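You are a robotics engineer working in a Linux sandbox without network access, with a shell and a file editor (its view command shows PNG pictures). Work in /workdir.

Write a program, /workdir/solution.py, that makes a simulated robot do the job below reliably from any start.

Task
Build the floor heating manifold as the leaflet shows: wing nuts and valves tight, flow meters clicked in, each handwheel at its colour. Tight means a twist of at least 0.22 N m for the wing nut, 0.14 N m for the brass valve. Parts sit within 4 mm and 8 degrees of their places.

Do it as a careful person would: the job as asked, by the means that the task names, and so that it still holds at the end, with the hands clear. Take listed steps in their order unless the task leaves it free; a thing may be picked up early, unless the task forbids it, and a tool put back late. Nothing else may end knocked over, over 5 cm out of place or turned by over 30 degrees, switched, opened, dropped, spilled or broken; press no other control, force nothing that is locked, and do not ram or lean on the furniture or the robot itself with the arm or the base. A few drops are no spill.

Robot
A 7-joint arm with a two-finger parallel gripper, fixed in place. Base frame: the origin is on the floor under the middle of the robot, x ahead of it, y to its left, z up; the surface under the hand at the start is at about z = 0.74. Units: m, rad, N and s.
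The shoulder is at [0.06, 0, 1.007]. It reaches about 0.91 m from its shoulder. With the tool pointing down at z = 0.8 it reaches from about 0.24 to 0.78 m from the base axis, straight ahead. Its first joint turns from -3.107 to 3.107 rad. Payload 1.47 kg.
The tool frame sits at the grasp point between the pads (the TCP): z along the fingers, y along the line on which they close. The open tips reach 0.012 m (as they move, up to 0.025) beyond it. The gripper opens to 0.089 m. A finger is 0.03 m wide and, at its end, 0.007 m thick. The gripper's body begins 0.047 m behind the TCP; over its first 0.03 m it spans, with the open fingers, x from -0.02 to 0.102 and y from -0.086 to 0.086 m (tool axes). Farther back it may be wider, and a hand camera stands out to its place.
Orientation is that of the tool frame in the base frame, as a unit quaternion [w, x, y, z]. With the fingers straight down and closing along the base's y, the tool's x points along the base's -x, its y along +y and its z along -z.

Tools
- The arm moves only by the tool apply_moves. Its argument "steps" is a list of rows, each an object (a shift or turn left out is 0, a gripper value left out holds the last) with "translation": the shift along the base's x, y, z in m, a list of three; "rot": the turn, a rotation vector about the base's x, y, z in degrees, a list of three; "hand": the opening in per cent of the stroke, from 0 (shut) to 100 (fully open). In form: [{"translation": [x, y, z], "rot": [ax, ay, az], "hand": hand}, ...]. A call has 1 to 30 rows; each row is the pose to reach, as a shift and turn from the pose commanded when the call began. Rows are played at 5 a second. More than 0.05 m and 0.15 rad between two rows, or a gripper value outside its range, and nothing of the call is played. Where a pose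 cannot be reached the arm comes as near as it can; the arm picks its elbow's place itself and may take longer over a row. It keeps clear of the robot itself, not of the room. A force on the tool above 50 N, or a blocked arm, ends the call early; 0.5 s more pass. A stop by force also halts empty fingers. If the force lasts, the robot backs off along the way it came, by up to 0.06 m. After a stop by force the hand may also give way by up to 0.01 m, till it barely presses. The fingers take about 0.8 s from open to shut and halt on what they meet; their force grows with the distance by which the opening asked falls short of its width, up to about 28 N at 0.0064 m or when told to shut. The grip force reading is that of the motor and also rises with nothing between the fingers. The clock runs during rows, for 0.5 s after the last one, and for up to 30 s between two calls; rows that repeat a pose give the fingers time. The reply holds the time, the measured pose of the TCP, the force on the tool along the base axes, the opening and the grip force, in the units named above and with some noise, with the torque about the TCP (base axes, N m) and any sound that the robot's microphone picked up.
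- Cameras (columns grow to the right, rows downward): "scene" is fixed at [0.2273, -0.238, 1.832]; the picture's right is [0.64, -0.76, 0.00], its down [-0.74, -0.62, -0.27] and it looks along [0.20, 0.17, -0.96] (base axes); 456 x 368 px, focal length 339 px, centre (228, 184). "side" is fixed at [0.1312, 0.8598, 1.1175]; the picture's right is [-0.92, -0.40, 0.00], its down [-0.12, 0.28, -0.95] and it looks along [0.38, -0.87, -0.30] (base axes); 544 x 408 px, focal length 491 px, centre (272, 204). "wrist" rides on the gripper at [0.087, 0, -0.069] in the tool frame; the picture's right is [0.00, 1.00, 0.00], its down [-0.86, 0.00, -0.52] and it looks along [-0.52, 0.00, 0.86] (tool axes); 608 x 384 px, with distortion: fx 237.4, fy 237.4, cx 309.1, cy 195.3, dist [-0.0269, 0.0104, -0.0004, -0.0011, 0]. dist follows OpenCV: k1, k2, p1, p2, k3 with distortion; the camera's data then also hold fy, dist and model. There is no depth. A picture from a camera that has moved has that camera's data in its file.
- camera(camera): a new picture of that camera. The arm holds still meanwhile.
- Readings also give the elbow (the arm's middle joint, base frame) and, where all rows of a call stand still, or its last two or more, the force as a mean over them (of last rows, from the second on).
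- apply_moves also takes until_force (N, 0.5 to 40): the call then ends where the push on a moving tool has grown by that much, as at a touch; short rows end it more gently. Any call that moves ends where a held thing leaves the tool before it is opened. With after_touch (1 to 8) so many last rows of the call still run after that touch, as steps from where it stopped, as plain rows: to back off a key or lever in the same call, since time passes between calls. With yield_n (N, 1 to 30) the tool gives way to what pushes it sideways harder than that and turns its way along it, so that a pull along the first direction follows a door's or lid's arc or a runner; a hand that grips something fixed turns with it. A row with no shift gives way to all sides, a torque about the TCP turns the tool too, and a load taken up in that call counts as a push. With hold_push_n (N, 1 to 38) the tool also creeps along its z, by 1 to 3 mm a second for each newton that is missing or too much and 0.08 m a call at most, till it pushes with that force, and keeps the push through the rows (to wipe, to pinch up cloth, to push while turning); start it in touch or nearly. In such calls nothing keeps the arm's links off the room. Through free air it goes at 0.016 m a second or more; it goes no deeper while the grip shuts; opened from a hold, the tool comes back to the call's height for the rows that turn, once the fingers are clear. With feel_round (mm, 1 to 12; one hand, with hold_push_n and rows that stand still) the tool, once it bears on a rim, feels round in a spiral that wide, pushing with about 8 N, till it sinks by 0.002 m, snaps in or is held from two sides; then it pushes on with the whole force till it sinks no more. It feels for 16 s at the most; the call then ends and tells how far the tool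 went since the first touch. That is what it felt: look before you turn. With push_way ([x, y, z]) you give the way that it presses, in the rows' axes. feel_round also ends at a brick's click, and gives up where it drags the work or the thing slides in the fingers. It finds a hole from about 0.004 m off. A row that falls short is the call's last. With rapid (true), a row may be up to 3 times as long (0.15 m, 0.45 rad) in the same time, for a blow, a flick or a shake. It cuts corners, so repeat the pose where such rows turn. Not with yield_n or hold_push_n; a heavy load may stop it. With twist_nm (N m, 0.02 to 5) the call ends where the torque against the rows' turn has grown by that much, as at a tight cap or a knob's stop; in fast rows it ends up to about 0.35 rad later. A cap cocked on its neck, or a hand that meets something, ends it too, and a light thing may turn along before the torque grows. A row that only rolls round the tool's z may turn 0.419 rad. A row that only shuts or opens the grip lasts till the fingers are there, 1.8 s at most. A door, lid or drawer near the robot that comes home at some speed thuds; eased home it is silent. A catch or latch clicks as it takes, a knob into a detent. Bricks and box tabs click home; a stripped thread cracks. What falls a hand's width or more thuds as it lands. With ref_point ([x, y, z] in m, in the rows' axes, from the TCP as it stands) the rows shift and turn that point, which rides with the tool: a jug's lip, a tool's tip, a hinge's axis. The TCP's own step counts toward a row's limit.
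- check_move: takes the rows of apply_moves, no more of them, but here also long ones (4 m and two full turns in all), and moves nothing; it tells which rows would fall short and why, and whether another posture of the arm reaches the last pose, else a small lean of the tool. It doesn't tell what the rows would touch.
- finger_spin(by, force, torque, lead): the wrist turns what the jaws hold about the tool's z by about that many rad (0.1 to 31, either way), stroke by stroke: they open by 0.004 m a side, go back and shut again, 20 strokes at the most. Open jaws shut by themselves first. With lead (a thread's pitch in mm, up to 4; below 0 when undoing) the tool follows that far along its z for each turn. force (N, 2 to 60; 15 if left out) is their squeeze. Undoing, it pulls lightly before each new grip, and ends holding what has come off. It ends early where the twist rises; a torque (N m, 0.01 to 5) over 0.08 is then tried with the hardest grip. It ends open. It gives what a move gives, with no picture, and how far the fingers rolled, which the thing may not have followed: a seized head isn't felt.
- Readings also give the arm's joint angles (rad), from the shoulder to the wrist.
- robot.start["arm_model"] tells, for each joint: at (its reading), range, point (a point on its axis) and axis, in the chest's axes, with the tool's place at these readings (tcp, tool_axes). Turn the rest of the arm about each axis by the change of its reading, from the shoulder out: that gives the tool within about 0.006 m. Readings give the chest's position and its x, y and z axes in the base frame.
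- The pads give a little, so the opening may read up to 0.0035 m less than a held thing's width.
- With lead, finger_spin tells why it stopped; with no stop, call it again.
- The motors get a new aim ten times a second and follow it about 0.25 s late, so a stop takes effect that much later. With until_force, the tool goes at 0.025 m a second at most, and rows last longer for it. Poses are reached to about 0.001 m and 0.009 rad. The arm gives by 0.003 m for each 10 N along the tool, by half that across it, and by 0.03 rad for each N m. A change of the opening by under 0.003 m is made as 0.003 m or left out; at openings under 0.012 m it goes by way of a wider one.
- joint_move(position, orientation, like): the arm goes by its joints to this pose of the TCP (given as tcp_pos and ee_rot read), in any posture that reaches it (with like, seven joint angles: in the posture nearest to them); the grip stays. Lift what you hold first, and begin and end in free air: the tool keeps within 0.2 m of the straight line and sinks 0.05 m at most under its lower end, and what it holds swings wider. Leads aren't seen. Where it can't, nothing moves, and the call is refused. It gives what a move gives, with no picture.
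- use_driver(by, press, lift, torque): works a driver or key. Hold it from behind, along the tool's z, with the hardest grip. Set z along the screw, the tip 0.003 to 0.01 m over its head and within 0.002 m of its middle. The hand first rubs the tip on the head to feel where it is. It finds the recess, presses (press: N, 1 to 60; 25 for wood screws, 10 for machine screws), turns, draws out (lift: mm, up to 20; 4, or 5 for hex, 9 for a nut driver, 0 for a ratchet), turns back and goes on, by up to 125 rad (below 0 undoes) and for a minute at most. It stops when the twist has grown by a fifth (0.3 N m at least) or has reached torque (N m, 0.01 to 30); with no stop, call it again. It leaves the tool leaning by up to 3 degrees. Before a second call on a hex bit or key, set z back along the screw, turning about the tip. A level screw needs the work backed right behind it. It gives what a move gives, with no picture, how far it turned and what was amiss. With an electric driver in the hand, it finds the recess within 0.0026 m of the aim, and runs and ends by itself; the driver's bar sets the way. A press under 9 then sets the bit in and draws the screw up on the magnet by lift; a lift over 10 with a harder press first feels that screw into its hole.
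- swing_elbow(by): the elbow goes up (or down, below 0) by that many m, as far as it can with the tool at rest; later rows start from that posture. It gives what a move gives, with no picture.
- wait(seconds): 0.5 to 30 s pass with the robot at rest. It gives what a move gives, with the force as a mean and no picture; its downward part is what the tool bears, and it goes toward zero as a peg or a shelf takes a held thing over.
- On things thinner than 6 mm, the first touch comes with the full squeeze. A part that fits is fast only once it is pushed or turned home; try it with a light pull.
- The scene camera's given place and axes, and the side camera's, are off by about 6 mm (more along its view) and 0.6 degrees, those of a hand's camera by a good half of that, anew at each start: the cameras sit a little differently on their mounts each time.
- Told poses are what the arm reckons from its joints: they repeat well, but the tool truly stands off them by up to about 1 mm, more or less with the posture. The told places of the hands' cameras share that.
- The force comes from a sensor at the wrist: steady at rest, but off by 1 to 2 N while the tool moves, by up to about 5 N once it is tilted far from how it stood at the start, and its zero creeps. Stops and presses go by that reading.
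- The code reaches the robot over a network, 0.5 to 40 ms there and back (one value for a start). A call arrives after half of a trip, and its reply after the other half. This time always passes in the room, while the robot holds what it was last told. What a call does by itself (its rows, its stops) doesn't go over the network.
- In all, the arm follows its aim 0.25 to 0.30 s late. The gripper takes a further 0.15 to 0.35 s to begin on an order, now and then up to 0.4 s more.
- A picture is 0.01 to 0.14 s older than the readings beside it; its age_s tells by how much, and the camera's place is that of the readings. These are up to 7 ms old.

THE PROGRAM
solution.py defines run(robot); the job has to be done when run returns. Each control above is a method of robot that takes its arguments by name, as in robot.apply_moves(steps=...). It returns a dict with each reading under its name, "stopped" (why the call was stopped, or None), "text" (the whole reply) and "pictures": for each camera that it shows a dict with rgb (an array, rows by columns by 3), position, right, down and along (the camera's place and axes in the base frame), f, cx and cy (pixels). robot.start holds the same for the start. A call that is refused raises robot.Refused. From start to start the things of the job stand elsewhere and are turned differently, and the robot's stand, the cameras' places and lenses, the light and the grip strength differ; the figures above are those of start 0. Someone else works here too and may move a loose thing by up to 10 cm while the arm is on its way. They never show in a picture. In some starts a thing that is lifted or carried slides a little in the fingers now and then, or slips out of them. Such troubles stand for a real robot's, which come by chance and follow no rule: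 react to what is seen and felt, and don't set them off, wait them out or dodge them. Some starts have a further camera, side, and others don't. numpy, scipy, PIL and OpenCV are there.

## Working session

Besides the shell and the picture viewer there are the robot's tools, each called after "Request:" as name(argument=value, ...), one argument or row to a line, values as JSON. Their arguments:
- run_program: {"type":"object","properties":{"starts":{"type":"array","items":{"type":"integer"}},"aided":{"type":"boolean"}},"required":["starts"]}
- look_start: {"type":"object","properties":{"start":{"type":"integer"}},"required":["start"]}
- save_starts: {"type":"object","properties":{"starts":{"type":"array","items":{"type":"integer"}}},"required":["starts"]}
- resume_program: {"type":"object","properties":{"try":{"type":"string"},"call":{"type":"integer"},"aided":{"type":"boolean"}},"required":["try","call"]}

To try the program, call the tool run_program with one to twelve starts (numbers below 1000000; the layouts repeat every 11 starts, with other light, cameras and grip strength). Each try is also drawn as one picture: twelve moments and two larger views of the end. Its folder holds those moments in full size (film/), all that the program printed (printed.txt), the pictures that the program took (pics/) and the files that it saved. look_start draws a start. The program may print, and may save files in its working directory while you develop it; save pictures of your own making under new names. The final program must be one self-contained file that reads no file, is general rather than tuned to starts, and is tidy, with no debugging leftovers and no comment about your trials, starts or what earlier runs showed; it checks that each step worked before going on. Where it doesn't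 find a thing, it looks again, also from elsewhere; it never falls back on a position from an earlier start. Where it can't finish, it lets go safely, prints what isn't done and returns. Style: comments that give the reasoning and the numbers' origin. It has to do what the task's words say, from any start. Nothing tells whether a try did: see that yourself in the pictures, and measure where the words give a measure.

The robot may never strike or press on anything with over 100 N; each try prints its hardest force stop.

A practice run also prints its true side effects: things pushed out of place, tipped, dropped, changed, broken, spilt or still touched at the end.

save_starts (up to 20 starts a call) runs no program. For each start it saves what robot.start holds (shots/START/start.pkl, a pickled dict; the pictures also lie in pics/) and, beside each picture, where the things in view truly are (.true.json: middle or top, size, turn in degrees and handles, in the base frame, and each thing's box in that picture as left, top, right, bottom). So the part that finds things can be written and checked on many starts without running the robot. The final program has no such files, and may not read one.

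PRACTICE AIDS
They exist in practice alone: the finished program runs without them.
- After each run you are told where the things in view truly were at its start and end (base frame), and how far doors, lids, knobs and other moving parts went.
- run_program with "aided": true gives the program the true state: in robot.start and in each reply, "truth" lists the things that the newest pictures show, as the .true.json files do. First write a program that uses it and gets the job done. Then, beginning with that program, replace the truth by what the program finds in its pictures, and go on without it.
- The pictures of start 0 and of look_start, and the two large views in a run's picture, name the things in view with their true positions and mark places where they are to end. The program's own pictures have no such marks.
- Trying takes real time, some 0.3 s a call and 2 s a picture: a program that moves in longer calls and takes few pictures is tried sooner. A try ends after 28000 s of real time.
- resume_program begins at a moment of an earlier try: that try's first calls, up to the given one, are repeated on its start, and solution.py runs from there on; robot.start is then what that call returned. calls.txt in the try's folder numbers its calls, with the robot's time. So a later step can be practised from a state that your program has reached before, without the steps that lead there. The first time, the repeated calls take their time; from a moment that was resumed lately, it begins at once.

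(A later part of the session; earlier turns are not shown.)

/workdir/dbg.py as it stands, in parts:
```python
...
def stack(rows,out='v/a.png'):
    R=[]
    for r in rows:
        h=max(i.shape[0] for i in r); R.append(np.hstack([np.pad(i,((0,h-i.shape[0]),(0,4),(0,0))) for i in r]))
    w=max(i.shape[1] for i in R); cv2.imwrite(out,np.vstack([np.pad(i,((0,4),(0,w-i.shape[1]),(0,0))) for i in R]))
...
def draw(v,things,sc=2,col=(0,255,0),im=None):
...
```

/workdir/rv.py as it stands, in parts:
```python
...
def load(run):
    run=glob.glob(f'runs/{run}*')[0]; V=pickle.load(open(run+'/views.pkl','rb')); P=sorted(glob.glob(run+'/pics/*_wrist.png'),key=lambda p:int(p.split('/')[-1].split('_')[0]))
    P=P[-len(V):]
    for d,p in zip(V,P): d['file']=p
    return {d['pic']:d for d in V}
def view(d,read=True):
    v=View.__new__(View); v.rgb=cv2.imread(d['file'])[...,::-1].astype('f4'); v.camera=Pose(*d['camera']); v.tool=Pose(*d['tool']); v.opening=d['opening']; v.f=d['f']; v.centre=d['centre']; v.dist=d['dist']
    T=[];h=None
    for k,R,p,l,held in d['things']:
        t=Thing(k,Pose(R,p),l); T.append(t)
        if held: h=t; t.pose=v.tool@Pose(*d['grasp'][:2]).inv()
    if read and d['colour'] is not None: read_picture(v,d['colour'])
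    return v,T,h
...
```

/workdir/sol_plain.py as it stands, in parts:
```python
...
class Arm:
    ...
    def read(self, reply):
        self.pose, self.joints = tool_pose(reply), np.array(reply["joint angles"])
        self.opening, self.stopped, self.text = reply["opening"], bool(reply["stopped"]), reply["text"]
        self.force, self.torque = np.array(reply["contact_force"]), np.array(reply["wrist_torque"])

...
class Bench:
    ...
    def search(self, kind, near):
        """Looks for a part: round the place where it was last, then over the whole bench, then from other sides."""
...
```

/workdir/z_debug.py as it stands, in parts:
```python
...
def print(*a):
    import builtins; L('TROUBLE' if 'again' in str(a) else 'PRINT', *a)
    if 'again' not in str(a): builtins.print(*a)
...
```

Request:
run_program(
  starts=[100,101,102,103,104,105,106,107,108,109,110],
  aided=true,
)

```text
start 100: the program ran to its end; ended at 235 s after 160 calls; force stops 0; side effects: hm strap1 is still touched; picture: runs/019_start100/film.png
truly, at the start (base frame, m): blue return bar middle [0.17, 0.593, 0.762], turned 51.0 degrees; red supply bar middle [0.031, 0.766, 0.762], turned -143.0 degrees; clamp strap middle [0.125, 0.365, 0.747], turned 82.0 degrees; clamp strap middle [0.287, 0.224, 0.747], turned 27.0 degrees; yellow handwheel middle [0.447, 0.09, 0.751], turned 125.0 degrees; green handwheel middle [0.374, 0.234, 0.751], turned -154.0 degrees; orange handwheel middle [0.556, 0.116, 0.751], turned 76.0 degrees; purple handwheel middle [0.409, 0.147, 0.751], turned -20.0 degrees; wing nut middle [0.357, 0.098, 0.748], turned -109.0 degrees; wing nut middle [0.398, 0.056, 0.748], turned 141.0 degrees; brass valve middle [0.42, 0.275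, 0.751], turned 103.0 degrees; flow meter middle [0.499, 0.472, 0.752], turned 4.0 degrees; brass valve middle [0.532, 0.245, 0.768], turned -45.0 degrees; flow meter middle [0.663, 0.317, 0.752], turned -12.0 degrees; brass valve middle [0.571, 0.207, 0.768], turned -45.0 degrees; flow meter middle [0.613, 0.25, 0.777], turned -45.0 degrees
truly, at the end (base frame, m): blue return bar middle [0.261, 0.402, 0.794], turned -45.0 degrees; red supply bar middle [0.334, 0.475, 0.794], turned -45.0 degrees; clamp strap middle [0.217, 0.522, 1.186], turned 135.0 degrees; clamp strap middle [0.058, 0.648, 0.747], turned 90.0 degrees; yellow handwheel middle [0.447, 0.09, 0.751], turned 125.0 degrees; green handwheel middle [0.374, 0.234, 0.751], turned -154.0 degrees; orange handwheel middle [0.556, 0.116, 0.751], turned 76.0 degrees; purple handwheel middle [0.409, 0.147, 0.751], turned -20.0 degrees; wing nut middle [0.357, 0.098, 0.748], turned -109.0 degrees; wing nut middle [0.398, 0.056, 0.748], turned 141.0 degrees; brass valve middle [0.42, 0.275, 0.751], turned 103.0 degrees; flow meter middle [0.499, 0.472, 0.752], turned 4.0 degrees; brass valve middle [0.532, 0.245, 0.768], turned -45.0 degrees; flow meter middle [0.663, 0.317, 0.752], turned -12.0 degrees; brass valve middle [0.571, 0.207, 0.768], turned -45.0 degrees; flow meter middle [0.613, 0.25, 0.777], turned -45.0 degrees
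Giving up: a strap could not be built in.
The hand is not clear: there is no room to put it down.
Not built in: 2 x strap, 1 x yellow wheel, 1 x green wheel, 1 x orange wheel, 1 x purple wheel, 4 x meter, 4 x valve, 2 x nut.
end t=235 calls 160 cpu 51

start 101: the program ran to its end; ended at 1790 s after 1178 calls; force stops 0; side effects: none; picture: runs/019_start101/film.png
truly, at the start (base frame, m): blue return bar middle [0.212, 0.673, 0.762], turned 45.0 degrees; red supply bar middle [0.044, 0.735, 0.762], turned 36.0 degrees; clamp strap middle [0.173, 0.357, 0.747], turned 48.0 degrees; clamp strap middle [0.331, 0.252, 0.747], turned -154.0 degrees; yellow handwheel middle [0.573, 0.092, 0.751], turned -65.0 degrees; green handwheel middle [0.474, 0.232, 0.751], turned -43.0 degrees; orange handwheel middle [0.665, 0.063, 0.751], turned 60.0 degrees; purple handwheel middle [0.46, 0.113, 0.751], turned 22.0 degrees; wing nut middle [0.437, 0.177, 0.748], turned -156.0 degrees; wing nut middle [0.518, 0.057, 0.748], turned 55.0 degrees; brass valve middle [0.471, 0.266, 0.754], turned 93.0 degrees; flow meter middle [0.544, 0.491, 0.752], turned 106.0 degrees; brass valve middle [0.603, 0.245, 0.768], turned -45.0 degrees; flow meter middle [0.658, 0.343, 0.752], turned -46.0 degrees; brass valve middle [0.602, 0.173, 0.751], turned 28.0 degrees; flow meter middle [0.711, 0.272, 0.759], turned 44.0 degrees
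truly, at the end (base frame, m): blue return bar middle [0.333, 0.399, 0.794], turned -45.0 degrees; red supply bar middle [0.406, 0.474, 0.794], turned -45.0 degrees; clamp strap middle [0.289, 0.523, 0.807], turned -45.0 degrees; clamp strap middle [0.467, 0.345, 0.807], turned 135.0 degrees; yellow handwheel middle [0.289, 0.451, 0.847], turned -25.0 degrees; green handwheel middle [0.324, 0.415, 0.847], turned -50.0 degrees; orange handwheel middle [0.36, 0.38, 0.847], turned 103.0 degrees; purple handwheel middle [0.395, 0.345, 0.847], turned 64.0 degrees; wing nut middle [0.467, 0.346, 0.825], turned 111.0 degrees; wing nut middle [0.29, 0.523, 0.825], turned -9.0 degrees; brass valve middle [0.395, 0.344, 0.829], turned 115.0 degrees; flow meter middle [0.398, 0.49, 0.839], turned 153.0 degrees; brass valve middle [0.289, 0.45, 0.829], turned 95.0 degrees; flow meter middle [0.433, 0.454, 0.839], turned 150.0 degrees; brass valve middle [0.324, 0.415, 0.829], turned 175.0 degrees; flow meter middle [0.362, 0.525, 0.839], turned 144.0 degrees
The manifold is complete.
end t=1790 calls 1171 cpu 132

start 102: the program ran to its end; ended at 1051 s after 572 calls; force stops 0; side effects: none; picture: runs/019_start102/film.png
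truly, at the start (base frame, m): blue return bar middle [0.176, 0.527, 0.762], turned 35.0 degrees; red supply bar middle [0.157, 0.682, 0.762], turned 42.0 degrees; clamp strap middle [0.191, 0.331, 0.747], turned 58.0 degrees; clamp strap middle [0.308, 0.187, 0.747], turned 75.0 degrees; yellow handwheel middle [0.618, 0.046, 0.751], turned -69.0 degrees; green handwheel middle [0.48, 0.132, 0.751], turned -33.0 degrees; orange handwheel middle [0.715, -0.011, 0.751], turned 133.0 degrees; purple handwheel middle [0.529, 0.054, 0.751], turned 16.0 degrees; wing nut middle [0.422, 0.086, 0.748], turned 147.0 degrees; wing nut middle [0.484, -0.003, 0.748], turned -179.0 degrees; brass valve middle [0.545, 0.171, 0.751], turned -142.0 degrees; flow meter middle [0.583, 0.283, 0.752], turned 162.0 degrees; brass valve middle [0.603, 0.175, 0.768], turned -45.0 degrees; flow meter middle [0.742, 0.275, 0.752], turned 150.0 degrees; brass valve middle [0.641, 0.136, 0.768], turned -45.0 degrees; flow meter middle [0.684, 0.179, 0.777], turned -45.0 degrees
truly, at the end (base frame, m): blue return bar middle [0.331, 0.331, 0.794], turned -45.0 degrees; red supply bar middle [0.405, 0.405, 0.794], turned -45.0 degrees; clamp strap middle [0.289, 0.452, 0.807], turned -45.0 degrees; clamp strap middle [0.466, 0.277, 0.807], turned 135.0 degrees; yellow handwheel middle [0.618, 0.046, 0.751], turned -69.0 degrees; green handwheel middle [0.48, 0.132, 0.751], turned -33.0 degrees; orange handwheel middle [0.715, -0.011, 0.751], turned 133.0 degrees; purple handwheel middle [0.529, 0.054, 0.751], turned 16.0 degrees; wing nut middle [0.29, 0.453, 0.825], turned 137.0 degrees; wing nut middle [0.467, 0.276, 0.825], turned 114.0 degrees; brass valve middle [0.545, 0.171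, 0.751], turned -142.0 degrees; flow meter middle [0.583, 0.283, 0.752], turned 162.0 degrees; brass valve middle [0.603, 0.175, 0.768], turned -45.0 degrees; flow meter middle [0.396, 0.42, 0.839], turned 136.0 degrees; brass valve middle [0.641, 0.136, 0.768], turned -45.0 degrees; flow meter middle [0.361, 0.456, 0.839], turned 9.0 degrees
Giving up: a meter could not be built in.
Not built in: 1 x yellow wheel, 1 x green wheel, 1 x orange wheel, 1 x purple wheel, 2 x meter, 4 x valve.
end t=1051 calls 570 cpu 235

start 103: the program ran to its end; ended at 1379 s after 814 calls; force stops 0; side effects: none; picture: runs/019_start103/film.png
truly, at the start (base frame, m): blue return bar middle [0.261, 0.505, 0.762], turned 38.0 degrees; red supply bar middle [0.185, 0.618, 0.762], turned -125.0 degrees; clamp strap middle [0.186, 0.295, 0.747], turned 53.0 degrees; clamp strap middle [0.321, 0.159, 0.747], turned -118.0 degrees; yellow handwheel middle [0.55, 0.024, 0.751], turned -50.0 degrees; green handwheel middle [0.493, 0.14, 0.751], turned 89.0 degrees; orange handwheel middle [0.58, -0.072, 0.751], turned 15.0 degrees; purple handwheel middle [0.532, 0.078, 0.751], turned -47.0 degrees; wing nut middle [0.485, 0.036, 0.748], turned 59.0 degrees; wing nut middle [0.529, -0.035, 0.748], turned 76.0 degrees; brass valve middle [0.573, 0.154, 0.751], turned 47.0 degrees; flow meter middle [0.619, 0.361, 0.752], turned 153.0 degrees; brass valve middle [0.636, 0.09, 0.751], turned -154.0 degrees; flow meter middle [0.681, 0.182, 0.777], turned -45.0 degrees; brass valve middle [0.664, 0.048, 0.751], turned 2.0 degrees; flow meter middle [0.719, 0.144, 0.777], turned -45.0 degrees
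truly, at the end (base frame, m): blue return bar middle [0.367, 0.295, 0.794], turned -45.0 degrees; red supply bar middle [0.442, 0.367, 0.794], turned -45.0 degrees; clamp strap middle [0.503, 0.241, 0.807], turned -45.0 degrees; clamp strap middle [0.325, 0.417, 0.807], turned -45.0 degrees; yellow handwheel middle [0.55, 0.024, 0.751], turned -50.0 degrees; green handwheel middle [0.493, 0.14, 0.751], turned 89.0 degrees; orange handwheel middle [0.58, -0.072, 0.751], turned 15.0 degrees; purple handwheel middle [0.532, 0.078, 0.751], turned -47.0 degrees; wing nut middle [0.502, 0.24, 0.825], turned 111.0 degrees; wing nut middle [0.325, 0.417, 0.825], turned 141.0 degrees; brass valve middle [0.323, 0.346, 0.829], turned 175.0 degrees; flow meter middle [0.469, 0.347, 0.839], turned 126.0 degrees; brass valve middle [0.636, 0.09, 0.752], turned -154.0 degrees; flow meter middle [0.398, 0.418, 0.839], turned -18.0 degrees; brass valve middle [0.619, 0.046, 0.752], turned -17.0 degrees; flow meter middle [0.434, 0.383, 0.839], turned -16.0 degrees
Giving up: a valve could not be built in.
Not built in: 1 x yellow wheel, 1 x green wheel, 1 x orange wheel, 1 x purple wheel, 2 x valve.
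end t=1379 calls 810 cpu 234

start 104: the program ran to its end; ended at 194 s after 133 calls; force stops 0; side effects: hm supply is still touched; picture: runs/019_start104/film.png
truly, at the start (base frame, m): blue return bar middle [0.285, 0.652, 0.762], turned 44.0 degrees; red supply bar middle [0.275, 0.801, 0.762], turned -126.0 degrees; clamp strap middle [0.221, 0.485, 0.747], turned -42.0 degrees; clamp strap middle [0.436, 0.224, 0.747], turned 39.0 degrees; yellow handwheel middle [0.586, 0.118, 0.751], turned -39.0 degrees; green handwheel middle [0.572, 0.191, 0.751], turned 149.0 degrees; orange handwheel middle [0.66, -0.01, 0.751], turned 15.0 degrees; purple handwheel middle [0.627, 0.16, 0.751], turned -150.0 degrees; wing nut middle [0.538, 0.138, 0.748], turned 34.0 degrees; wing nut middle [0.536, 0.049, 0.748], turned 88.0 degrees; brass valve middle [0.606, 0.237, 0.751], turned 44.0 degrees; flow meter middle [0.667, 0.364, 0.752], turned -175.0 degrees; brass valve middle [0.674, 0.245, 0.768], turned -45.0 degrees; flow meter middle [0.716, 0.288, 0.777], turned -45.0 degrees; brass valve middle [0.698, 0.137, 0.751], turned 51.0 degrees; flow meter middle [0.754, 0.25, 0.777], turned -45.0 degrees
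truly, at the end (base frame, m): blue return bar middle [0.285, 0.652, 0.762], turned 44.0 degrees; red supply bar middle [0.473, 0.468, 1.104], turned -45.0 degrees; clamp strap middle [0.221, 0.485, 0.747], turned -42.0 degrees; clamp strap middle [0.436, 0.224, 0.747], turned 39.0 degrees; yellow handwheel middle [0.586, 0.118, 0.751], turned -39.0 degrees; green handwheel middle [0.572, 0.191, 0.751], turned 149.0 degrees; orange handwheel middle [0.66, -0.01, 0.751], turned 15.0 degrees; purple handwheel middle [0.627, 0.16, 0.751], turned -150.0 degrees; wing nut middle [0.538, 0.138, 0.748], turned 34.0 degrees; wing nut middle [0.536, 0.049, 0.748], turned 88.0 degrees; brass valve middle [0.606, 0.237, 0.751], turned 44.0 degrees; flow meter middle [0.667, 0.364, 0.752], turned -175.0 degrees; brass valve middle [0.674, 0.245, 0.768], turned -45.0 degrees; flow meter middle [0.716, 0.288, 0.777], turned -45.0 degrees; brass valve middle [0.698, 0.137, 0.751], turned 51.0 degrees; flow meter middle [0.754, 0.25, 0.777], turned -45.0 degrees
Giving up: a red bar could not be built in.
The hand is not clear: there is no room to put it down.
Not built in: 1 x red bar, 1 x blue bar, 2 x strap, 1 x yellow wheel, 1 x green wheel, 1 x orange wheel, 1 x purple wheel, 4 x meter, 4 x valve, 2 x nut.
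end t=194 calls 133 cpu 50

start 105: the program ran to its end; ended at 1905 s after 1188 calls; force stops 0; side effects: none; picture: runs/019_start105/film.png
truly, at the start (base frame, m): blue return bar middle [0.229, 0.619, 0.762], turned 44.0 degrees; red supply bar middle [0.083, 0.652, 0.762], turned 44.0 degrees; clamp strap middle [0.163, 0.371, 0.747], turned -157.0 degrees; clamp strap middle [0.338, 0.21, 0.747], turned -143.0 degrees; yellow handwheel middle [0.516, -0.012, 0.751], turned 92.0 degrees; green handwheel middle [0.438, 0.141, 0.751], turned -75.0 degrees; orange handwheel middle [0.558, 0.068, 0.751], turned -142.0 degrees; purple handwheel middle [0.532, 0.156, 0.751], turned -59.0 degrees; wing nut middle [0.333, 0.108, 0.748], turned -170.0 degrees; wing nut middle [0.464, 0.065, 0.748], turned 91.0 degrees; brass valve middle [0.497, 0.194, 0.751], turned 135.0 degrees; flow meter middle [0.555, 0.417, 0.752], turned -113.0 degrees; brass valve middle [0.603, 0.175, 0.768], turned -45.0 degrees; flow meter middle [0.646, 0.217, 0.777], turned -45.0 degrees; brass valve middle [0.602, 0.106, 0.751], turned 171.0 degrees; flow meter middle [0.646, 0.301, 0.752], turned -124.0 degrees
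truly, at the end (base frame, m): blue return bar middle [0.332, 0.33, 0.794], turned -45.0 degrees; red supply bar middle [0.406, 0.404, 0.794], turned -45.0 degrees; clamp strap middle [0.29, 0.453, 0.807], turned 135.0 degrees; clamp strap middle [0.466, 0.276, 0.807], turned -45.0 degrees; yellow handwheel middle [0.516, -0.012, 0.751], turned 92.0 degrees; green handwheel middle [0.438, 0.141, 0.751], turned -75.0 degrees; orange handwheel middle [0.558, 0.068, 0.751], turned -142.0 degrees; purple handwheel middle [0.532, 0.156, 0.751], turned -59.0 degrees; wing nut middle [0.467, 0.276, 0.825], turned 134.0 degrees; wing nut middle [0.29, 0.453, 0.825], turned 141.0 degrees; brass valve middle [0.288, 0.381, 0.829], turned 175.0 degrees; flow meter middle [0.397, 0.419, 0.839], turned 154.0 degrees; brass valve middle [0.602, 0.174, 0.768], turned -43.0 degrees; flow meter middle [0.362, 0.455, 0.839], turned 6.0 degrees; brass valve middle [0.324, 0.346, 0.829], turned 158.0 degrees; flow meter middle [0.433, 0.384, 0.839], turned 170.0 degrees
Giving up: a valve could not be built in.
Not built in: 1 x yellow wheel, 1 x green wheel, 1 x orange wheel, 1 x purple wheel, 2 x valve.
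end t=1905 calls 1184 cpu 266

start 106: the program ran to its end; ended at 314 s after 211 calls; force stops 0; side effects: hm strap1 is still touched; picture: runs/019_start106/film.png
truly, at the start (base frame, m): blue return bar middle [0.135, 0.572, 0.762], turned 45.0 degrees; red supply bar middle [0.056, 0.636, 0.762], turned -133.0 degrees; clamp strap middle [0.114, 0.342, 0.747], turned -144.0 degrees; clamp strap middle [0.328, 0.218, 0.747], turned -129.0 degrees; yellow handwheel middle [0.511, 0.065, 0.751], turned -164.0 degrees; green handwheel middle [0.441, 0.219, 0.751], turned -6.0 degrees; orange handwheel middle [0.564, -0.038, 0.751], turned -5.0 degrees; purple handwheel middle [0.425, 0.145, 0.751], turned 88.0 degrees; wing nut middle [0.413, 0.061, 0.748], turned -145.0 degrees; wing nut middle [0.517, 0.001, 0.748], turned -130.0 degrees; brass valve middle [0.474, 0.265, 0.752], turned -45.0 degrees; flow meter middle [0.614, 0.36, 0.752], turned -122.0 degrees; brass valve middle [0.568, 0.21, 0.768], turned -45.0 degrees; flow meter middle [0.7, 0.356, 0.752], turned -127.0 degrees; brass valve middle [0.606, 0.172, 0.768], turned -45.0 degrees; flow meter middle [0.693, 0.272, 0.752], turned -63.0 degrees
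truly, at the end (base frame, m): blue return bar middle [0.297, 0.366, 0.794], turned -45.0 degrees; red supply bar middle [0.371, 0.438, 0.794], turned -45.0 degrees; clamp strap middle [0.255, 0.489, 1.146], turned -45.0 degrees; clamp strap middle [0.328, 0.218, 0.747], turned -129.0 degrees; yellow handwheel middle [0.511, 0.065, 0.751], turned -164.0 degrees; green handwheel middle [0.441, 0.219, 0.751], turned -6.0 degrees; orange handwheel middle [0.564, -0.038, 0.751], turned -5.0 degrees; purple handwheel middle [0.425, 0.145, 0.751], turned 88.0 degrees; wing nut middle [0.413, 0.061, 0.748], turned -145.0 degrees; wing nut middle [0.517, 0.001, 0.748], turned -130.0 degrees; brass valve middle [0.474, 0.265, 0.752], turned -45.0 degrees; flow meter middle [0.614, 0.36, 0.752], turned -122.0 degrees; brass valve middle [0.568, 0.21, 0.768], turned -45.0 degrees; flow meter middle [0.7, 0.356, 0.752], turned -127.0 degrees; brass valve middle [0.606, 0.172, 0.768], turned -45.0 degrees; flow meter middle [0.693, 0.272, 0.752], turned -63.0 degrees
Giving up: a strap could not be built in.
The hand is not clear: there is no room to put it down.
Not built in: 2 x strap, 1 x yellow wheel, 1 x green wheel, 1 x orange wheel, 1 x purple wheel, 4 x meter, 4 x valve, 2 x nut.
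end t=314 calls 211 cpu 58

start 107: the program ran to its end; ended at 227 s after 155 calls; force stops 0; side effects: hm return is still touched; picture: runs/019_start107/film.png
truly, at the start (base frame, m): blue return bar middle [0.167, 0.536, 0.762], turned 56.0 degrees; red supply bar middle [0.125, 0.723, 0.762], turned 54.0 degrees; clamp strap middle [0.182, 0.328, 0.747], turned -110.0 degrees; clamp strap middle [0.302, 0.2, 0.747], turned -121.0 degrees; yellow handwheel middle [0.607, 0.09, 0.751], turned 66.0 degrees; green handwheel middle [0.445, 0.169, 0.751], turned -51.0 degrees; orange handwheel middle [0.611, -0.011, 0.751], turned -11.0 degrees; purple handwheel middle [0.51, 0.083, 0.751], turned 18.0 degrees; wing nut middle [0.402, 0.134, 0.748], turned 109.0 degrees; wing nut middle [0.44, 0.041, 0.748], turned -90.0 degrees; brass valve middle [0.492, 0.223, 0.751], turned 144.0 degrees; flow meter middle [0.61, 0.312, 0.758], turned 35.0 degrees; brass valve middle [0.543, 0.165, 0.751], turned 23.0 degrees; flow meter middle [0.61, 0.252, 0.777], turned -45.0 degrees; brass valve middle [0.606, 0.172, 0.768], turned -45.0 degrees; flow meter middle [0.693, 0.286, 0.752], turned -96.0 degrees
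truly, at the end (base frame, m): blue return bar middle [0.299, 0.365, 1.226], turned -45.0 degrees; red supply bar middle [0.371, 0.439, 0.794], turned -45.0 degrees; clamp strap middle [0.182, 0.328, 0.747], turned -110.0 degrees; clamp strap middle [0.302, 0.2, 0.747], turned -121.0 degrees; yellow handwheel middle [0.607, 0.09, 0.751], turned 66.0 degrees; green handwheel middle [0.445, 0.169, 0.751], turned -51.0 degrees; orange handwheel middle [0.611, -0.011, 0.751], turned -11.0 degrees; purple handwheel middle [0.51, 0.083, 0.751], turned 18.0 degrees; wing nut middle [0.402, 0.134, 0.748], turned 109.0 degrees; wing nut middle [0.44, 0.041, 0.748], turned -90.0 degrees; brass valve middle [0.492, 0.223, 0.751], turned 144.0 degrees; flow meter middle [0.61, 0.312, 0.758], turned 35.0 degrees; brass valve middle [0.543, 0.165, 0.751], turned 23.0 degrees; flow meter middle [0.61, 0.252, 0.777], turned -45.0 degrees; brass valve middle [0.606, 0.172, 0.768], turned -45.0 degrees; flow meter middle [0.693, 0.286, 0.752], turned -96.0 degrees
Giving up: a blue bar could not be built in.
The hand is not clear: there is no room to put it down.
Not built in: 1 x blue bar, 2 x strap, 1 x yellow wheel, 1 x green wheel, 1 x orange wheel, 1 x purple wheel, 4 x meter, 4 x valve, 2 x nut.
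end t=227 calls 155 cpu 51

start 108: the program ran to its end; ended at 2190 s after 1429 calls; force stops 2, the hardest at 59 N; side effects: none; picture: runs/019_start108/film.png
truly, at the start (base frame, m): blue return bar middle [0.097, 0.666, 0.762], turned 41.0 degrees; red supply bar middle [0.058, 0.809, 0.762], turned -119.0 degrees; clamp strap middle [0.124, 0.441, 0.747], turned 52.0 degrees; clamp strap middle [0.268, 0.3, 0.747], turned 37.0 degrees; yellow handwheel middle [0.48, 0.179, 0.751], turned -67.0 degrees; green handwheel middle [0.403, 0.322, 0.751], turned -157.0 degrees; orange handwheel middle [0.575, 0.162, 0.751], turned 102.0 degrees; purple handwheel middle [0.385, 0.258, 0.751], turned -54.0 degrees; wing nut middle [0.348, 0.204, 0.748], turned -11.0 degrees; wing nut middle [0.403, 0.175, 0.748], turned -151.0 degrees; brass valve middle [0.467, 0.31, 0.751], turned -31.0 degrees; flow meter middle [0.496, 0.551, 0.752], turned 175.0 degrees; brass valve middle [0.532, 0.316, 0.768], turned -45.0 degrees; flow meter middle [0.632, 0.421, 0.752], turned -150.0 degrees; brass valve middle [0.513, 0.264, 0.751], turned 45.0 degrees; flow meter middle [0.613, 0.32, 0.777], turned -45.0 degrees
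truly, at the end (base frame, m): blue return bar middle [0.262, 0.471, 0.794], turned -45.0 degrees; red supply bar middle [0.335, 0.545, 0.794], turned -45.0 degrees; clamp strap middle [0.396, 0.418, 0.807], turned -45.0 degrees; clamp strap middle [0.219, 0.594, 0.807], turned -45.0 degrees; yellow handwheel middle [0.218, 0.522, 0.847], turned -15.0 degrees; green handwheel middle [0.253, 0.487, 0.847], turned -59.0 degrees; orange handwheel middle [0.289, 0.452, 0.847], turned 150.0 degrees; purple handwheel middle [0.385, 0.258, 0.751], turned -54.0 degrees; wing nut middle [0.219, 0.594, 0.825], turned 155.0 degrees; wing nut middle [0.396, 0.417, 0.825], turned 130.0 degrees; brass valve middle [0.289, 0.451, 0.829], turned 123.0 degrees; flow meter middle [0.397, 0.49, 0.839], turned 170.0 degrees; brass valve middle [0.218, 0.522, 0.829], turned 148.0 degrees; flow meter middle [0.362, 0.526, 0.839], turned -176.0 degrees; brass valve middle [0.324, 0.416, 0.829], turned -124.0 degrees; flow meter middle [0.291, 0.596, 0.839], turned -10.0 degrees
Giving up: a orange wheel could not be built in.
Not built in: 1 x orange wheel, 1 x purple wheel.
end t=2190 calls 1424 cpu 428

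start 109: the program ran to its end; ended at 1496 s after 973 calls; force stops 0; side effects: none; picture: runs/019_start109/film.png
truly, at the start (base frame, m): blue return bar middle [0.17, 0.548, 0.762], turned -143.0 degrees; red supply bar middle [0.061, 0.702, 0.762], turned 22.0 degrees; clamp strap middle [0.169, 0.343, 0.747], turned -153.0 degrees; clamp strap middle [0.303, 0.174, 0.747], turned 15.0 degrees; yellow handwheel middle [0.498, 0.046, 0.751], turned -119.0 degrees; green handwheel middle [0.434, 0.221, 0.751], turned -141.0 degrees; orange handwheel middle [0.591, -0.045, 0.751], turned -119.0 degrees; purple handwheel middle [0.516, 0.158, 0.751], turned -35.0 degrees; wing nut middle [0.474, 0.109, 0.748], turned -38.0 degrees; wing nut middle [0.406, 0.081, 0.748], turned -27.0 degrees; brass valve middle [0.525, 0.245, 0.768], turned -43.0 degrees; flow meter middle [0.561, 0.403, 0.752], turned -88.0 degrees; brass valve middle [0.564, 0.208, 0.768], turned -43.0 degrees; flow meter middle [0.655, 0.265, 0.752], turned 7.0 degrees; brass valve middle [0.603, 0.171, 0.768], turned -43.0 degrees; flow meter middle [0.762, 0.253, 0.752], turned 109.0 degrees
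truly, at the end (base frame, m): blue return bar middle [0.296, 0.365, 0.794], turned -45.0 degrees; red supply bar middle [0.371, 0.438, 0.794], turned -45.0 degrees; clamp strap middle [0.254, 0.487, 0.807], turned 135.0 degrees; clamp strap middle [0.431, 0.311, 0.807], turned 135.0 degrees; yellow handwheel middle [0.252, 0.416, 0.847], turned -59.0 degrees; green handwheel middle [0.288, 0.38, 0.847], turned -39.0 degrees; orange handwheel middle [0.323, 0.345, 0.847], turned -59.0 degrees; purple handwheel middle [0.359, 0.31, 0.847], turned 2.0 degrees; wing nut middle [0.431, 0.311, 0.825], turned 113.0 degrees; wing nut middle [0.255, 0.488, 0.825], turned 142.0 degrees; brass valve middle [0.253, 0.416, 0.829], turned 116.0 degrees; flow meter middle [0.327, 0.488, 0.839], turned 154.0 degrees; brass valve middle [0.323, 0.345, 0.829], turned 116.0 degrees; flow meter middle [0.362, 0.453, 0.839], turned 103.0 degrees; brass valve middle [0.288, 0.38, 0.829], turned 116.0 degrees; flow meter middle [0.433, 0.382, 0.839], turned 135.0 degrees
The manifold is complete.
end t=1496 calls 965 cpu 94

start 110: the program ran to its end; ended at 1799 s after 1170 calls; force stops 0; side effects: none; picture: runs/019_start110/film.png
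truly, at the start (base frame, m): blue return bar middle [0.506, 0.29, 0.762], turned 3.0 degrees; red supply bar middle [0.475, 0.394, 0.762], turned -7.0 degrees; clamp strap middle [0.284, 0.099, 0.747], turned -15.0 degrees; clamp strap middle [0.264, -0.3, 0.747], turned -165.0 degrees; yellow handwheel middle [0.432, -0.374, 0.751], turned -159.0 degrees; green handwheel middle [0.344, -0.171, 0.751], turned -70.0 degrees; orange handwheel middle [0.364, -0.453, 0.751], turned -133.0 degrees; purple handwheel middle [0.418, -0.239, 0.751], turned 17.0 degrees; wing nut middle [0.331, -0.078, 0.748], turned -166.0 degrees; wing nut middle [0.347, -0.299, 0.748], turned -7.0 degrees; brass valve middle [0.461, -0.194, 0.751], turned 147.0 degrees; flow meter middle [0.641, -0.147, 0.752], turned -41.0 degrees; brass valve middle [0.5, -0.257, 0.768], turned -90.0 degrees; flow meter middle [0.56, -0.258, 0.777], turned -90.0 degrees; brass valve middle [0.5, -0.311, 0.768], turned -90.0 degrees; flow meter middle [0.74, -0.225, 0.752], turned -7.0 degrees
truly, at the end (base frame, m): blue return bar middle [0.418, 0.05, 0.794], turned -90.0 degrees; red supply bar middle [0.522, 0.049, 0.794], turned -90.0 degrees; clamp strap middle [0.476, -0.084, 0.807], turned 90.0 degrees; clamp strap middle [0.474, 0.166, 0.807], turned -90.0 degrees; yellow handwheel middle [0.423, 0.117, 0.847], turned -102.0 degrees; green handwheel middle [0.423, 0.067, 0.847], turned 67.0 degrees; orange handwheel middle [0.423, 0.016, 0.847], turned -96.0 degrees; purple handwheel middle [0.423, -0.033, 0.847], turned 38.0 degrees; wing nut middle [0.475, -0.085, 0.825], turned -8.0 degrees; wing nut middle [0.475, 0.165, 0.825], turned 89.0 degrees; brass valve middle [0.423, -0.033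, 0.829], turned 110.0 degrees; flow meter middle [0.527, 0.016, 0.839], turned 101.0 degrees; brass valve middle [0.423, 0.067, 0.829], turned 80.0 degrees; flow meter middle [0.527, 0.116, 0.839], turned -42.0 degrees; brass valve middle [0.423, 0.117, 0.829], turned 129.0 degrees; flow meter middle [0.527, -0.034, 0.839], turned 108.0 degrees
The manifold is complete.
end t=1799 calls 1166 cpu 111
```

```bash
cd /workdir; python3 ls.py 019 | cut -c1-520; grep -c 'load_has_slid True' runs/019*/log.txt | cut -d_ -f2 | tr '\n' ' '; grep -c 'load_has_slid False' runs/019*/log.txt | cut -d: -f2 | tr '\n' ' '
```

```text
019_start100 b2/1 b2/1 <#130 strap: there is no room to put it down> <132> <134> <136> <138> <140> <142> <144> <146> <148> <150> <152> <154> <156> <158> <#158 install a strap could not be built in>
019_start101 b2/1 b2/1 s2/1 s5/1 <#201 nut: the hand was stopped on its way> n2/1 n2/1 m2/0 m2/0 m2/0 m3/0 v1/1 v2/1 v3/1 <#914 valve: the hand was stopped on its way> <928> <#966 valve: it is not in the fingers as it should be> <1004> v7/1 w1/1 w1/1 w1/1 w1/1
019_start102 b2/1 b2/1 s3/1 s2/1 n2/1 n2/1 m1/0 m3/0 <#457 meter: none is in reach> <465> <473> <481> <489> <497> <505> <513> <521> <529> <537> <545> <553> <561> <569> <#569 install a meter could not be built in>
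019_start103 b2/1 b2/1 s2/1 s2/1 n2/1 n2/1 m1/0 m1/0 <#371 meter: the hand was stopped on its way> m2/0 m2/0 v3/1 v3/1 <#667 valve: no grasp fits> <679> <#713 valve: it is not in the fingers as it should be> <#721 valve: none is in reach> <729> <737> <745> <753> <761> <769> <777> <785> <793> <801> <809> <#809 install a valve could not be built in>
019_start104 <#101 red bar: there is no room to put it down> <103> <105> <107> <109> <111> <113> <115> <117> <119> <121> <123> <125> <127> <129> <131> <#131 install a red bar could not be built in>
019_start105 <#28 red bar: it is not where it was> b3/1 b2/1 s2/1 s12/6 n2/1 n2/3 m1/0 m2/0 m2/0 <#803 meter: the hand was stopped on its way> m3/0 <#872 valve: it is not in the fingers as it should be> v4/1 v2/1 <#1063 valve: none is in reach> <1071> <1079> <1087> <1095> <1103> <1111> <1119> <1127> <1135> <1143> <1151> <1159> <1167> <1175> <1183> <#1183 install a valve could not be built in>
019_start106 b2/1 b2/1 <#159 strap: it is not in the fingers as it should be> <#187 strap: there is no room to put it down> <189> <191> <193> <195> <197> <199> <201> <203> <205> <207> <209> <#209 install a strap could not be built in>
019_start107 b2/1 <#123 blue bar: there is no room to put it down> <125> <127> <129> <131> <133> <135> <137> <139> <141> <143> <145> <147> <149> <151> <153> <#153 install a blue bar could not be built in>
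019_start108 b2/1 b2/1 s3/1 s2/5 n2/1 n2/1 m1/0 <#427 meter: the hand was stopped on its way> m2/0 m2/0 <#570 meter: the hand was stopped on its way> m3/0 v1/1 v2/1 v2/1 v2/1 w1/1 w1/1 <#960 orange wheel: the hand was stopped on its way> <#999 orange wheel: none is in reach> <#1011 orange wheel: it is not where it was> <#1049 orange wheel: none is in reach> <1087> <1125> <1163> <1201> <#1213 orange wheel: it is not where it was> <#1222 orange wheel: none is in reach> <1260> <#1272 orange wheel: it is not where it w
019_start109 b2/1 b2/1 s2/1 s3/1 n2/1 n2/1 m2/0 m2/0 <#457 meter: the hand was stopped on its way> <462> m3/0 <#547 meter: the hand was stopped on its way> m3/0 v1/1 v1/1 v1/1 v3/1 w1/1 w1/1 w1/1 w1/1
019_start110 b2/1 b2/1 s3/1 s3/4 n2/1 <#301 nut: it is not in the fingers as it should be> n3/2 m1/0 m2/0 m2/0 m3/0 v2/1 v1/1 v3/1 v3/1 w1/1 w2/1 w1/1 w1/1
start100/log.txt:4 start101/log.txt:8 start102/log.txt:1 start103/log.txt:0 start104/log.txt:2 start105/log.txt:19 start106/log.txt:6 start107/log.txt:2 start108/log.txt:4 start109/log.txt:5 start110/log.txt:8 27 68 27 41 29 78 26 31 59 61 70 
```

```bash
cd /workdir && cat > x8.py <<'EOF'
import sys,glob,re
import numpy as np
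for run in sorted(glob.glob(f'runs/{sys.argv[1]}*')):
    L=open(run+'/log.txt').read().split('\n'); kind=''; out=[]
    for i,l in enumerate(L):
        if l.startswith('best') and 'None' not in l: kind=l.split('[')[0][5:].strip()[:5]
        if l.startswith('load_has_slid'):
            k=i-1; t=re.search(r'truth in tool \[(.*?)\] tilt (\S+) believed (\S+)',L[k]); p=re.search(r'pic (\d+)',L[k-1 if t else k])
            d=np.array(t.group(1).split(),float) if t else None; dt=float(t.group(2))-float(t.group(3)) if t else 0
            big=t and (max(abs(d))>2.5 or abs(dt)>5)
            if 'True' in l or big: out.append('%s p%s %s %s %s'%(kind,p and p.group(1),'T' if 'True' in l else 'f',l.split()[2][1:]+'>'+l.split()[4][1:],'(%.0f %.0f %.0f %+.0f°)'%(*d,dt) if t else '?'))
    print(run[14:],'; '.join(out)[:1000])
EOF
python3 x8.py 019
```

```text
100 strap p23 T .61>.79 (-1 0 0 +0°); strap p24 f .72>.75 (-0 0 4 -1°); strap p25 T .73>.02 (1 0 5 +1°); strap p33 T .71>.88 (1 1 0 +0°); strap p34 f .78>.76 (2 0 -0 -7°); strap p35 f .71>.69 (2 0 -0 -7°); strap p36 T .67>.85 (2 0 -0 -7°); strap p37 f .82>.90 (1 0 -5 -5°); strap p38 f .76>.80 (0 0 -5 -5°); strap p39 f .78>.83 (0 1 -6 -5°); strap p40 f .78>.87 (1 0 -5 -5°); strap p41 f .76>.86 (1 0 -5 -5°); strap p42 f .77>.84 (0 1 -5 -5°); strap p43 f .73>.85 (1 0 -5 -5°); strap p44 f .79>.87 (0 1 -6 -5°); strap p45 f .67>.80 (1 -0 -5 -5°); strap p46 f .79>.85 (1 0 -6 -5°); strap p47 f .59>.71 (1 -0 -6 -5°); strap p48 f .62>.78 (0 1 -6 -5°); strap p49 f .71>.86 (0 0 -6 -5°)
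101 strap p27 T .70>.88 (2 0 -0 +0°); strap p28 f .82>.83 (1 0 3 -3°); strap p29 T .77>.03 (1 0 4 -3°); strap p33 T .63>.86 (-1 1 -0 +0°); strap p34 T .67>.82 (1 -0 4 -3°); strap p38 T .76>.92 (1 0 -0 +0°); strap p39 f .82>.86 (1 0 3 -2°); strap p40 T .73>.04 (1 0 2 +2°); meter p90 T .69>.92 ?; meter p93 T .56>.84 ?; valve p128 f .61>.63 (-3 -1 -0 +0°)
102 strap p23 T .71>.90 (1 -1 1 +0°); strap p24 f .83>.93 (1 -1 -3 -4°)
103 valve p79 f .54>.67 (-1 -1 3 -1°)
104 red b p14 T .61>.79 (-0 1 1 +0°); red b p15 f .37>.71 (-4 0 3 +1°); red b p16 f .37>.68 (-4 1 4 +1°); red b p17 f .37>.74 (-4 -0 4 +1°); red b p18 f .37>.73 (-4 1 4 +1°); red b p19 f .36>.70 (-4 1 4 +1°); red b p20 f .36>.66 (-4 0 4 +0°); red b p21 f .37>.66 (-4 1 4 +0°); red b p22 f .39>.71 (-4 0 3 +1°); red b p23 f .36>.66 (-4 1 4 +0°); red b p24 f .35>.68 (-4 1 4 +1°); red b p25 f .35>.67 (-4 -0 4 +1°); red b p26 f .35>.66 (-3 0 4 +1°); red b p27 f .39>.68 (-4 0 4 +0°); red b p28 f .42>.64 (-4 -1 4 +0°); red b p29 f .41>.67 (-4 -0 3 +0°); red b p30 T .46>.62 (-4 1 4 +0°); red b p31 f .59>.70 (0 0 6 -1°); red b p32 f .58>.67 (-0 1 5 -1°); red b p33 f .57>.68 (-1 0 5 -1°); red b p34 f .57>.65 (-1 0 6 -1°); red b p35 f .54>.66 (-1 0 6 -1°); red b p36 f .55>.66 (-1 0 6 -1°); red b p37 f .54>.68 (0 -0 5 -1°); red b p38 f .56>.63 (-0 0 6 +0°); red b p39 f .57>.64 (0 0 5 +1°); red b p40 f .56>.67 (-0 0 5 +0°); red b p41 f .55>.65 (0 0 5 +0°); red b p42 f .55>.63 (-0 1 6 +0°); red b p43 f .
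105 strap p34 f .58>.76 (1 -1 4 +1°); strap p35 f .62>.77 (1 -1 4 +0°); strap p36 f .62>.81 (2 -1 4 +0°); strap p37 f .71>.79 (1 -1 4 +0°); strap p38 T .61>.77 (1 -1 4 +0°); strap p39 f .68>.70 (-1 -1 4 -8°); strap p40 T .69>.01 (-1 -0 4 +8°); strap p43 T .69>.84 (1 0 -0 +0°); strap p44 f .64>.75 (3 -1 3 +7°); strap p45 T .56>.85 (3 -1 3 +4°); strap p46 f .80>.82 (2 -1 -4 +2°); strap p47 f .91>.11 (3 -0 -3 +3°); strap p50 T .61>.75 (-0 -0 0 +0°); strap p51 f .70>.74 (-2 -1 2 -8°); strap p52 T .69>.00 (-1 -0 2 +8°); strap p56 T .50>.65 (-1 -1 0 +0°); strap p57 f .61>.73 (-1 -1 2 -7°); strap p58 T .88>.05 (-0 -1 3 +7°); strap p62 T .49>.72 (-0 -1 0 +0°); strap p63 f .59>.72 (3 -1 1 -11°); strap p64 T .75>.04 (4 0 2 +11°); strap p68 T .56>.77 (-1 -1 4 +0°); strap p69 f .68>.74 (-1 -0 7 -5°); strap p70 T .74>.06 (0 0 6 -5°); strap p74 T .60>.75 (1 -0 0 +0°); strap p75 f .78>.79 (2 -1 1 -8°); strap p76 T .77>.05 (3 0 1 +8°); strap p80 T .60>.77 (0 -1 -0 +0°); strap p81 f .70>.72 (-1 -0 2 -8°); 
106 strap p23 T .66>.90 (-1 0 0 +0°); strap p24 f .81>.93 (2 -0 -3 -7°); strap p25 f .83>.96 (2 -1 -3 +7°); strap p28 T .66>.83 (1 -0 0 +0°); strap p29 f .70>.80 (2 -1 1 -9°); strap p30 T .74>.96 (2 -0 1 +9°); strap p34 T .72>.90 (1 -0 0 +0°); strap p35 f .81>.86 (2 0 -1 -6°); strap p36 f .88>.01 (3 -0 -2 +6°); strap p43 T .69>.84 (1 -0 0 +0°); strap p44 T .71>.91 (2 -0 0 -9°); strap p45 f .86>.89 (2 0 -5 -4°); strap p46 f .78>.83 (2 -0 -6 -4°); strap p47 f .76>.79 (2 -0 -5 -4°); strap p48 f .71>.77 (2 -0 -5 -4°); strap p49 f .68>.72 (2 -0 -5 -4°); strap p50 f .70>.77 (2 0 -5 -4°); strap p51 f .71>.78 (2 -0 -5 -4°); strap p52 f .76>.79 (2 0 -5 -4°); strap p53 f .63>.73 (2 -0 -5 -4°); strap p54 f .64>.69 (2 -0 -5 -4°); strap p55 f .64>.71 (2 -0 -5 -4°); strap p56 f .73>.75 (2 -0 -5 -4°)
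107 blue  p20 f .39>.45 (-0 1 7 +0°); blue  p21 f .32>.52 (-1 1 6 +1°); blue  p22 T .34>.49 (-0 1 7 +0°); blue  p23 f .48>.48 (0 0 4 -5°); blue  p24 f .49>.60 (1 -0 5 -5°); blue  p25 f .49>.58 (1 0 4 -5°); blue  p26 f .52>.58 (1 0 4 -5°); blue  p27 f .46>.53 (1 1 4 -5°); blue  p28 f .50>.50 (0 1 4 -4°); blue  p29 f .47>.59 (0 0 4 -4°); blue  p30 f .47>.50 (1 0 4 -5°); blue  p31 f .51>.58 (1 -0 4 -5°); blue  p32 f .48>.51 (1 -0 4 -4°); blue  p33 T .45>.64 (1 0 4 -4°)
108 strap p23 T .64>.83 (0 0 1 +0°); strap p24 f .82>.85 (2 0 -1 -8°); strap p25 T .73>.93 (2 -0 -1 +8°); meter p62 T .55>.82 ?; meter p80 T .76>.90 (-0 -0 1 -2°)
109 strap p26 T .65>.85 (2 -0 -1 +0°); strap p27 T .77>.99 (2 -0 3 +4°); strap p29 f .82>.96 (2 0 3 +1°); nut p43 T .46>.66 (-2 -1 0 -2°); valve p117 T .55>.85 ?; yello p125 T .55>.73 (-1 0 -1 +0°)
110 strap p23 T .67>.82 (1 0 -0 +0°); strap p24 f .83>.95 (2 1 -1 -9°); strap p25 T .84>.01 (3 -0 -1 +9°); strap p26 f .07>.09 (2 -1 -3 +0°); strap p33 T .65>.82 (-3 -0 -0 +1°); strap p34 f .75>.78 (-1 0 4 -3°); strap p35 T .73>.90 (-1 -0 4 -3°); strap p36 f .79>.03 (-3 -1 3 -2°); meter p84 T .57>.97 ?; meter p92 f .86>.91 (3 0 -2 -1°); valve p113 T .37>.83 (0 -0 3 +0°); green p153 T .71>.91 (-1 -0 0 +0°); green p154 f .87>.90 (0 -0 -3 -6°); green p155 f .89>.00 (1 -1 -2 +6°); green p157 T .79>.94 (-3 1 0 -1°); green p158 f .73>.87 (-0 -0 -2 +7°)
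```

```bash
cd /workdir && cat > rv2.py <<'EOF'
from rv import *
# rv2.py z|w run:pic ...
ims=[]; zoom=sys.argv[1]=='z'; C={}
for a in sys.argv[2:]:
    r,n=a.split(':'); D=C.setdefault(r,None) or load(r if '_' in r else '*_start'+r); C[r]=D
    v,T,h=view(D[int(n)],False)
    im=draw(v,[t for t in T if t.kind not in('leaflet',)],3 if zoom else 1 if len(sys.argv)>6 else 2)
    if zoom: im=im[450:1050,612:1212]
    im=np.ascontiguousarray(im); cv2.putText(im,a.split('start')[-1]+' '+D[int(n)]['who'],(5,20),0,0.7,(0,0,255),2); ims.append(im)
c=3 if zoom or len(ims)>4 else 2
stack([ims[i:i+c] for i in range(0,len(ims),c)])
EOF
sed -i "s/run=glob.glob(f'runs\/{run}\*')\[0\]; V=/run=sorted(glob.glob(f'runs\/{run}'))[-1]; V=/" rv.py; cat dbg.py; python3 rv2.py w 100:23 104:14 107:20 105:34
```

```text
from sol_plain import *
import pickle, json
def rectv(v,F,xr,yr,z,sc=4,g=10):
    x=np.arange(xr[0]*sc,xr[1]*sc)/sc; y=np.arange(yr[1]*sc,yr[0]*sc,-1)/sc
    U,V=np.meshgrid(x,y); im=v.sample(v.rgb,F(np.stack([U,V,0*U+z],-1)*MM))[...,::-1]
    im=np.ascontiguousarray(255*(np.clip(im,0,255)/255.)**0.85).astype('u1')
    for a in range(int(np.ceil(xr[0]/g))*g,xr[1],g):
        for b in range(int(np.ceil(yr[0]/g))*g,yr[1],g):
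            cv2.circle(im,(int((a-xr[0])*sc),int((yr[1]-b)*sc)),1,(255,255,0) if a and b else (255,0,255),-1)
        if a%(2*g)==0: cv2.putText(im,str(a),(int((a-xr[0])*sc)-8,12),0,0.4,(0,255,255),1)
    for b in range(int(np.ceil(yr[0]/g))*g,yr[1],g):
        if b%(2*g)==0: cv2.putText(im,str(b),(0,int((yr[1]-b)*sc)+4),0,0.4,(0,255,255),1)
    return im
def stack(rows,out='v/a.png'):
    R=[]
    for r in rows:
        h=max(i.shape[0] for i in r); R.append(np.hstack([np.pad(i,((0,h-i.shape[0]),(0,4),(0,0))) for i in r]))
    w=max(i.shape[1] for i in R); cv2.imwrite(out,np.vstack([np.pad(i,((0,4),(0,w-i.shape[1]),(0,0))) for i in R]))
def loadpic(p):
    c=json.load(open(p+'.json')); c['rgb']=cv2.imread(p+'.png')[:,:,::-1].copy(); return c
import glob
RUNS=sorted(glob.glob('runs/012_start*'))+['runs/011_start13']
def loadrun(r):
    d=pickle.load(open(r+'/log.pkl','rb')); s=int(r.split('start')[1])%11
    log=[(x[0],x[1]['pictures']['wrist']) for x in d['log'] if x[0]!='find']
    return log,s
def truth(s):
    T=[]
    for f in glob.glob(f'shots/{s}/pics/*.true.json'):
        for t in json.load(open(f))['things']:
            if not any(np.allclose(t['centre'],u['centre']) for u in T): T.append(t)
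    return T
CAL=pickle.load(open('cal.pkl','rb'))
def runviews(r):
    log,s=loadrun(r); c=CAL[r]; m=Pose(c[2],c[3]); b=Pose(c[0],c[1])
    vs=[View(p,m) for t,p in log]
    for v,(t,p) in zip(vs,log):
        v.tag=t; v.opening=0.089
        v.tool=v.told@Pose(np.array([[0, 1, 0], [-0.856, 0, -0.517], [-0.517, 0, 0.856]]).T, [0.087, 0, -0.069]).inv()
    return vs,b,s
def draw(v,things,sc=2,col=(0,255,0),im=None):
    if im is None: im=cv2.resize(v.rgb[...,::-1].astype('u1'),None,fx=sc,fy=sc,interpolation=cv2.INTER_CUBIC)
    for t in things:
        P,T,a,b,L,M=t.shape.edges; eye=t.pose.inv()(v.camera.p); r=eye-P; fa,fb=(a*r).sum(1)>0,(b*r).sum(1)>0
        k=(fa!=fb)|(fa&fb&((a*b).sum(1)<.6)); P=P[k]; P=P[~t.shape.hides(eye,P)]
        for p in v.project(t.pose(P)):
            x,y=((p+.5)*sc).astype(int)
            if 0<=x<im.shape[1]-1 and 0<=y<im.shape[0]-1: im[y:y+1+(sc>4),x:x+1+(sc>4)]=col
    return im
def truething(t):
    n=t['name']; c=np.array(t['centre']); R=turn(Z*t['yaw']*DEG)
    kind={'flow meter':'meter','brass valve':'valve','wing nut':'nut','clamp strap':'strap','blue return bar':'blue bar','red supply bar':'red bar'}.get(n) or n.replace('hand','')
    if t['tilt']>3: return Thing(kind,Pose(R,c-R@SHAPES[kind].middle)),False
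    return Thing(kind,Pose(R,c-R@SHAPES[kind].middle)),True
def prep(r):
    vs,b,s=runviews(r)
    g=np.stack(np.meshgrid(np.r_[-500:-190:10,190:500:10],np.r_[-150:150:10],[0]),-1).reshape(-1,3)*MM
    cs=[v.sample(log_colour(v.rgb),b(g)[None])[0][v.shows(b(g))] for v in vs]
    tc=np.median(np.vstack([c for c,v in zip(cs,vs) if v.tag=='survey']),0)[:2]
    for v in vs: read_picture(v,tc)
    return vs,b,s,tc,cs
def crop(v,t,things=None,size=300,margin=1.25):
    px=v.project(t.pose(t.shape.corners)); c=(px.min(0)+px.max(0))/2; h=(px.max(0)-px.min(0)).max()/2*margin; sc=size/(2*h)
    A=np.array([[sc,0,size/2-sc*c[0]],[0,sc,size/2-sc*c[1]]]); im=cv2.warpAffine(v.rgb[...,::-1].astype('u1'),A,(size,size),flags=cv2.INTER_CUBIC)
    for t in things or [t]:
        s=Sighting(v,t,most=2000)
        for p in v.project(s.points[s.role==1])@A[:,:2].T+A[:,2]: cv2.circle(im,tuple(p.round().astype(int)),1,(255,255,0),-1)
    return im
```

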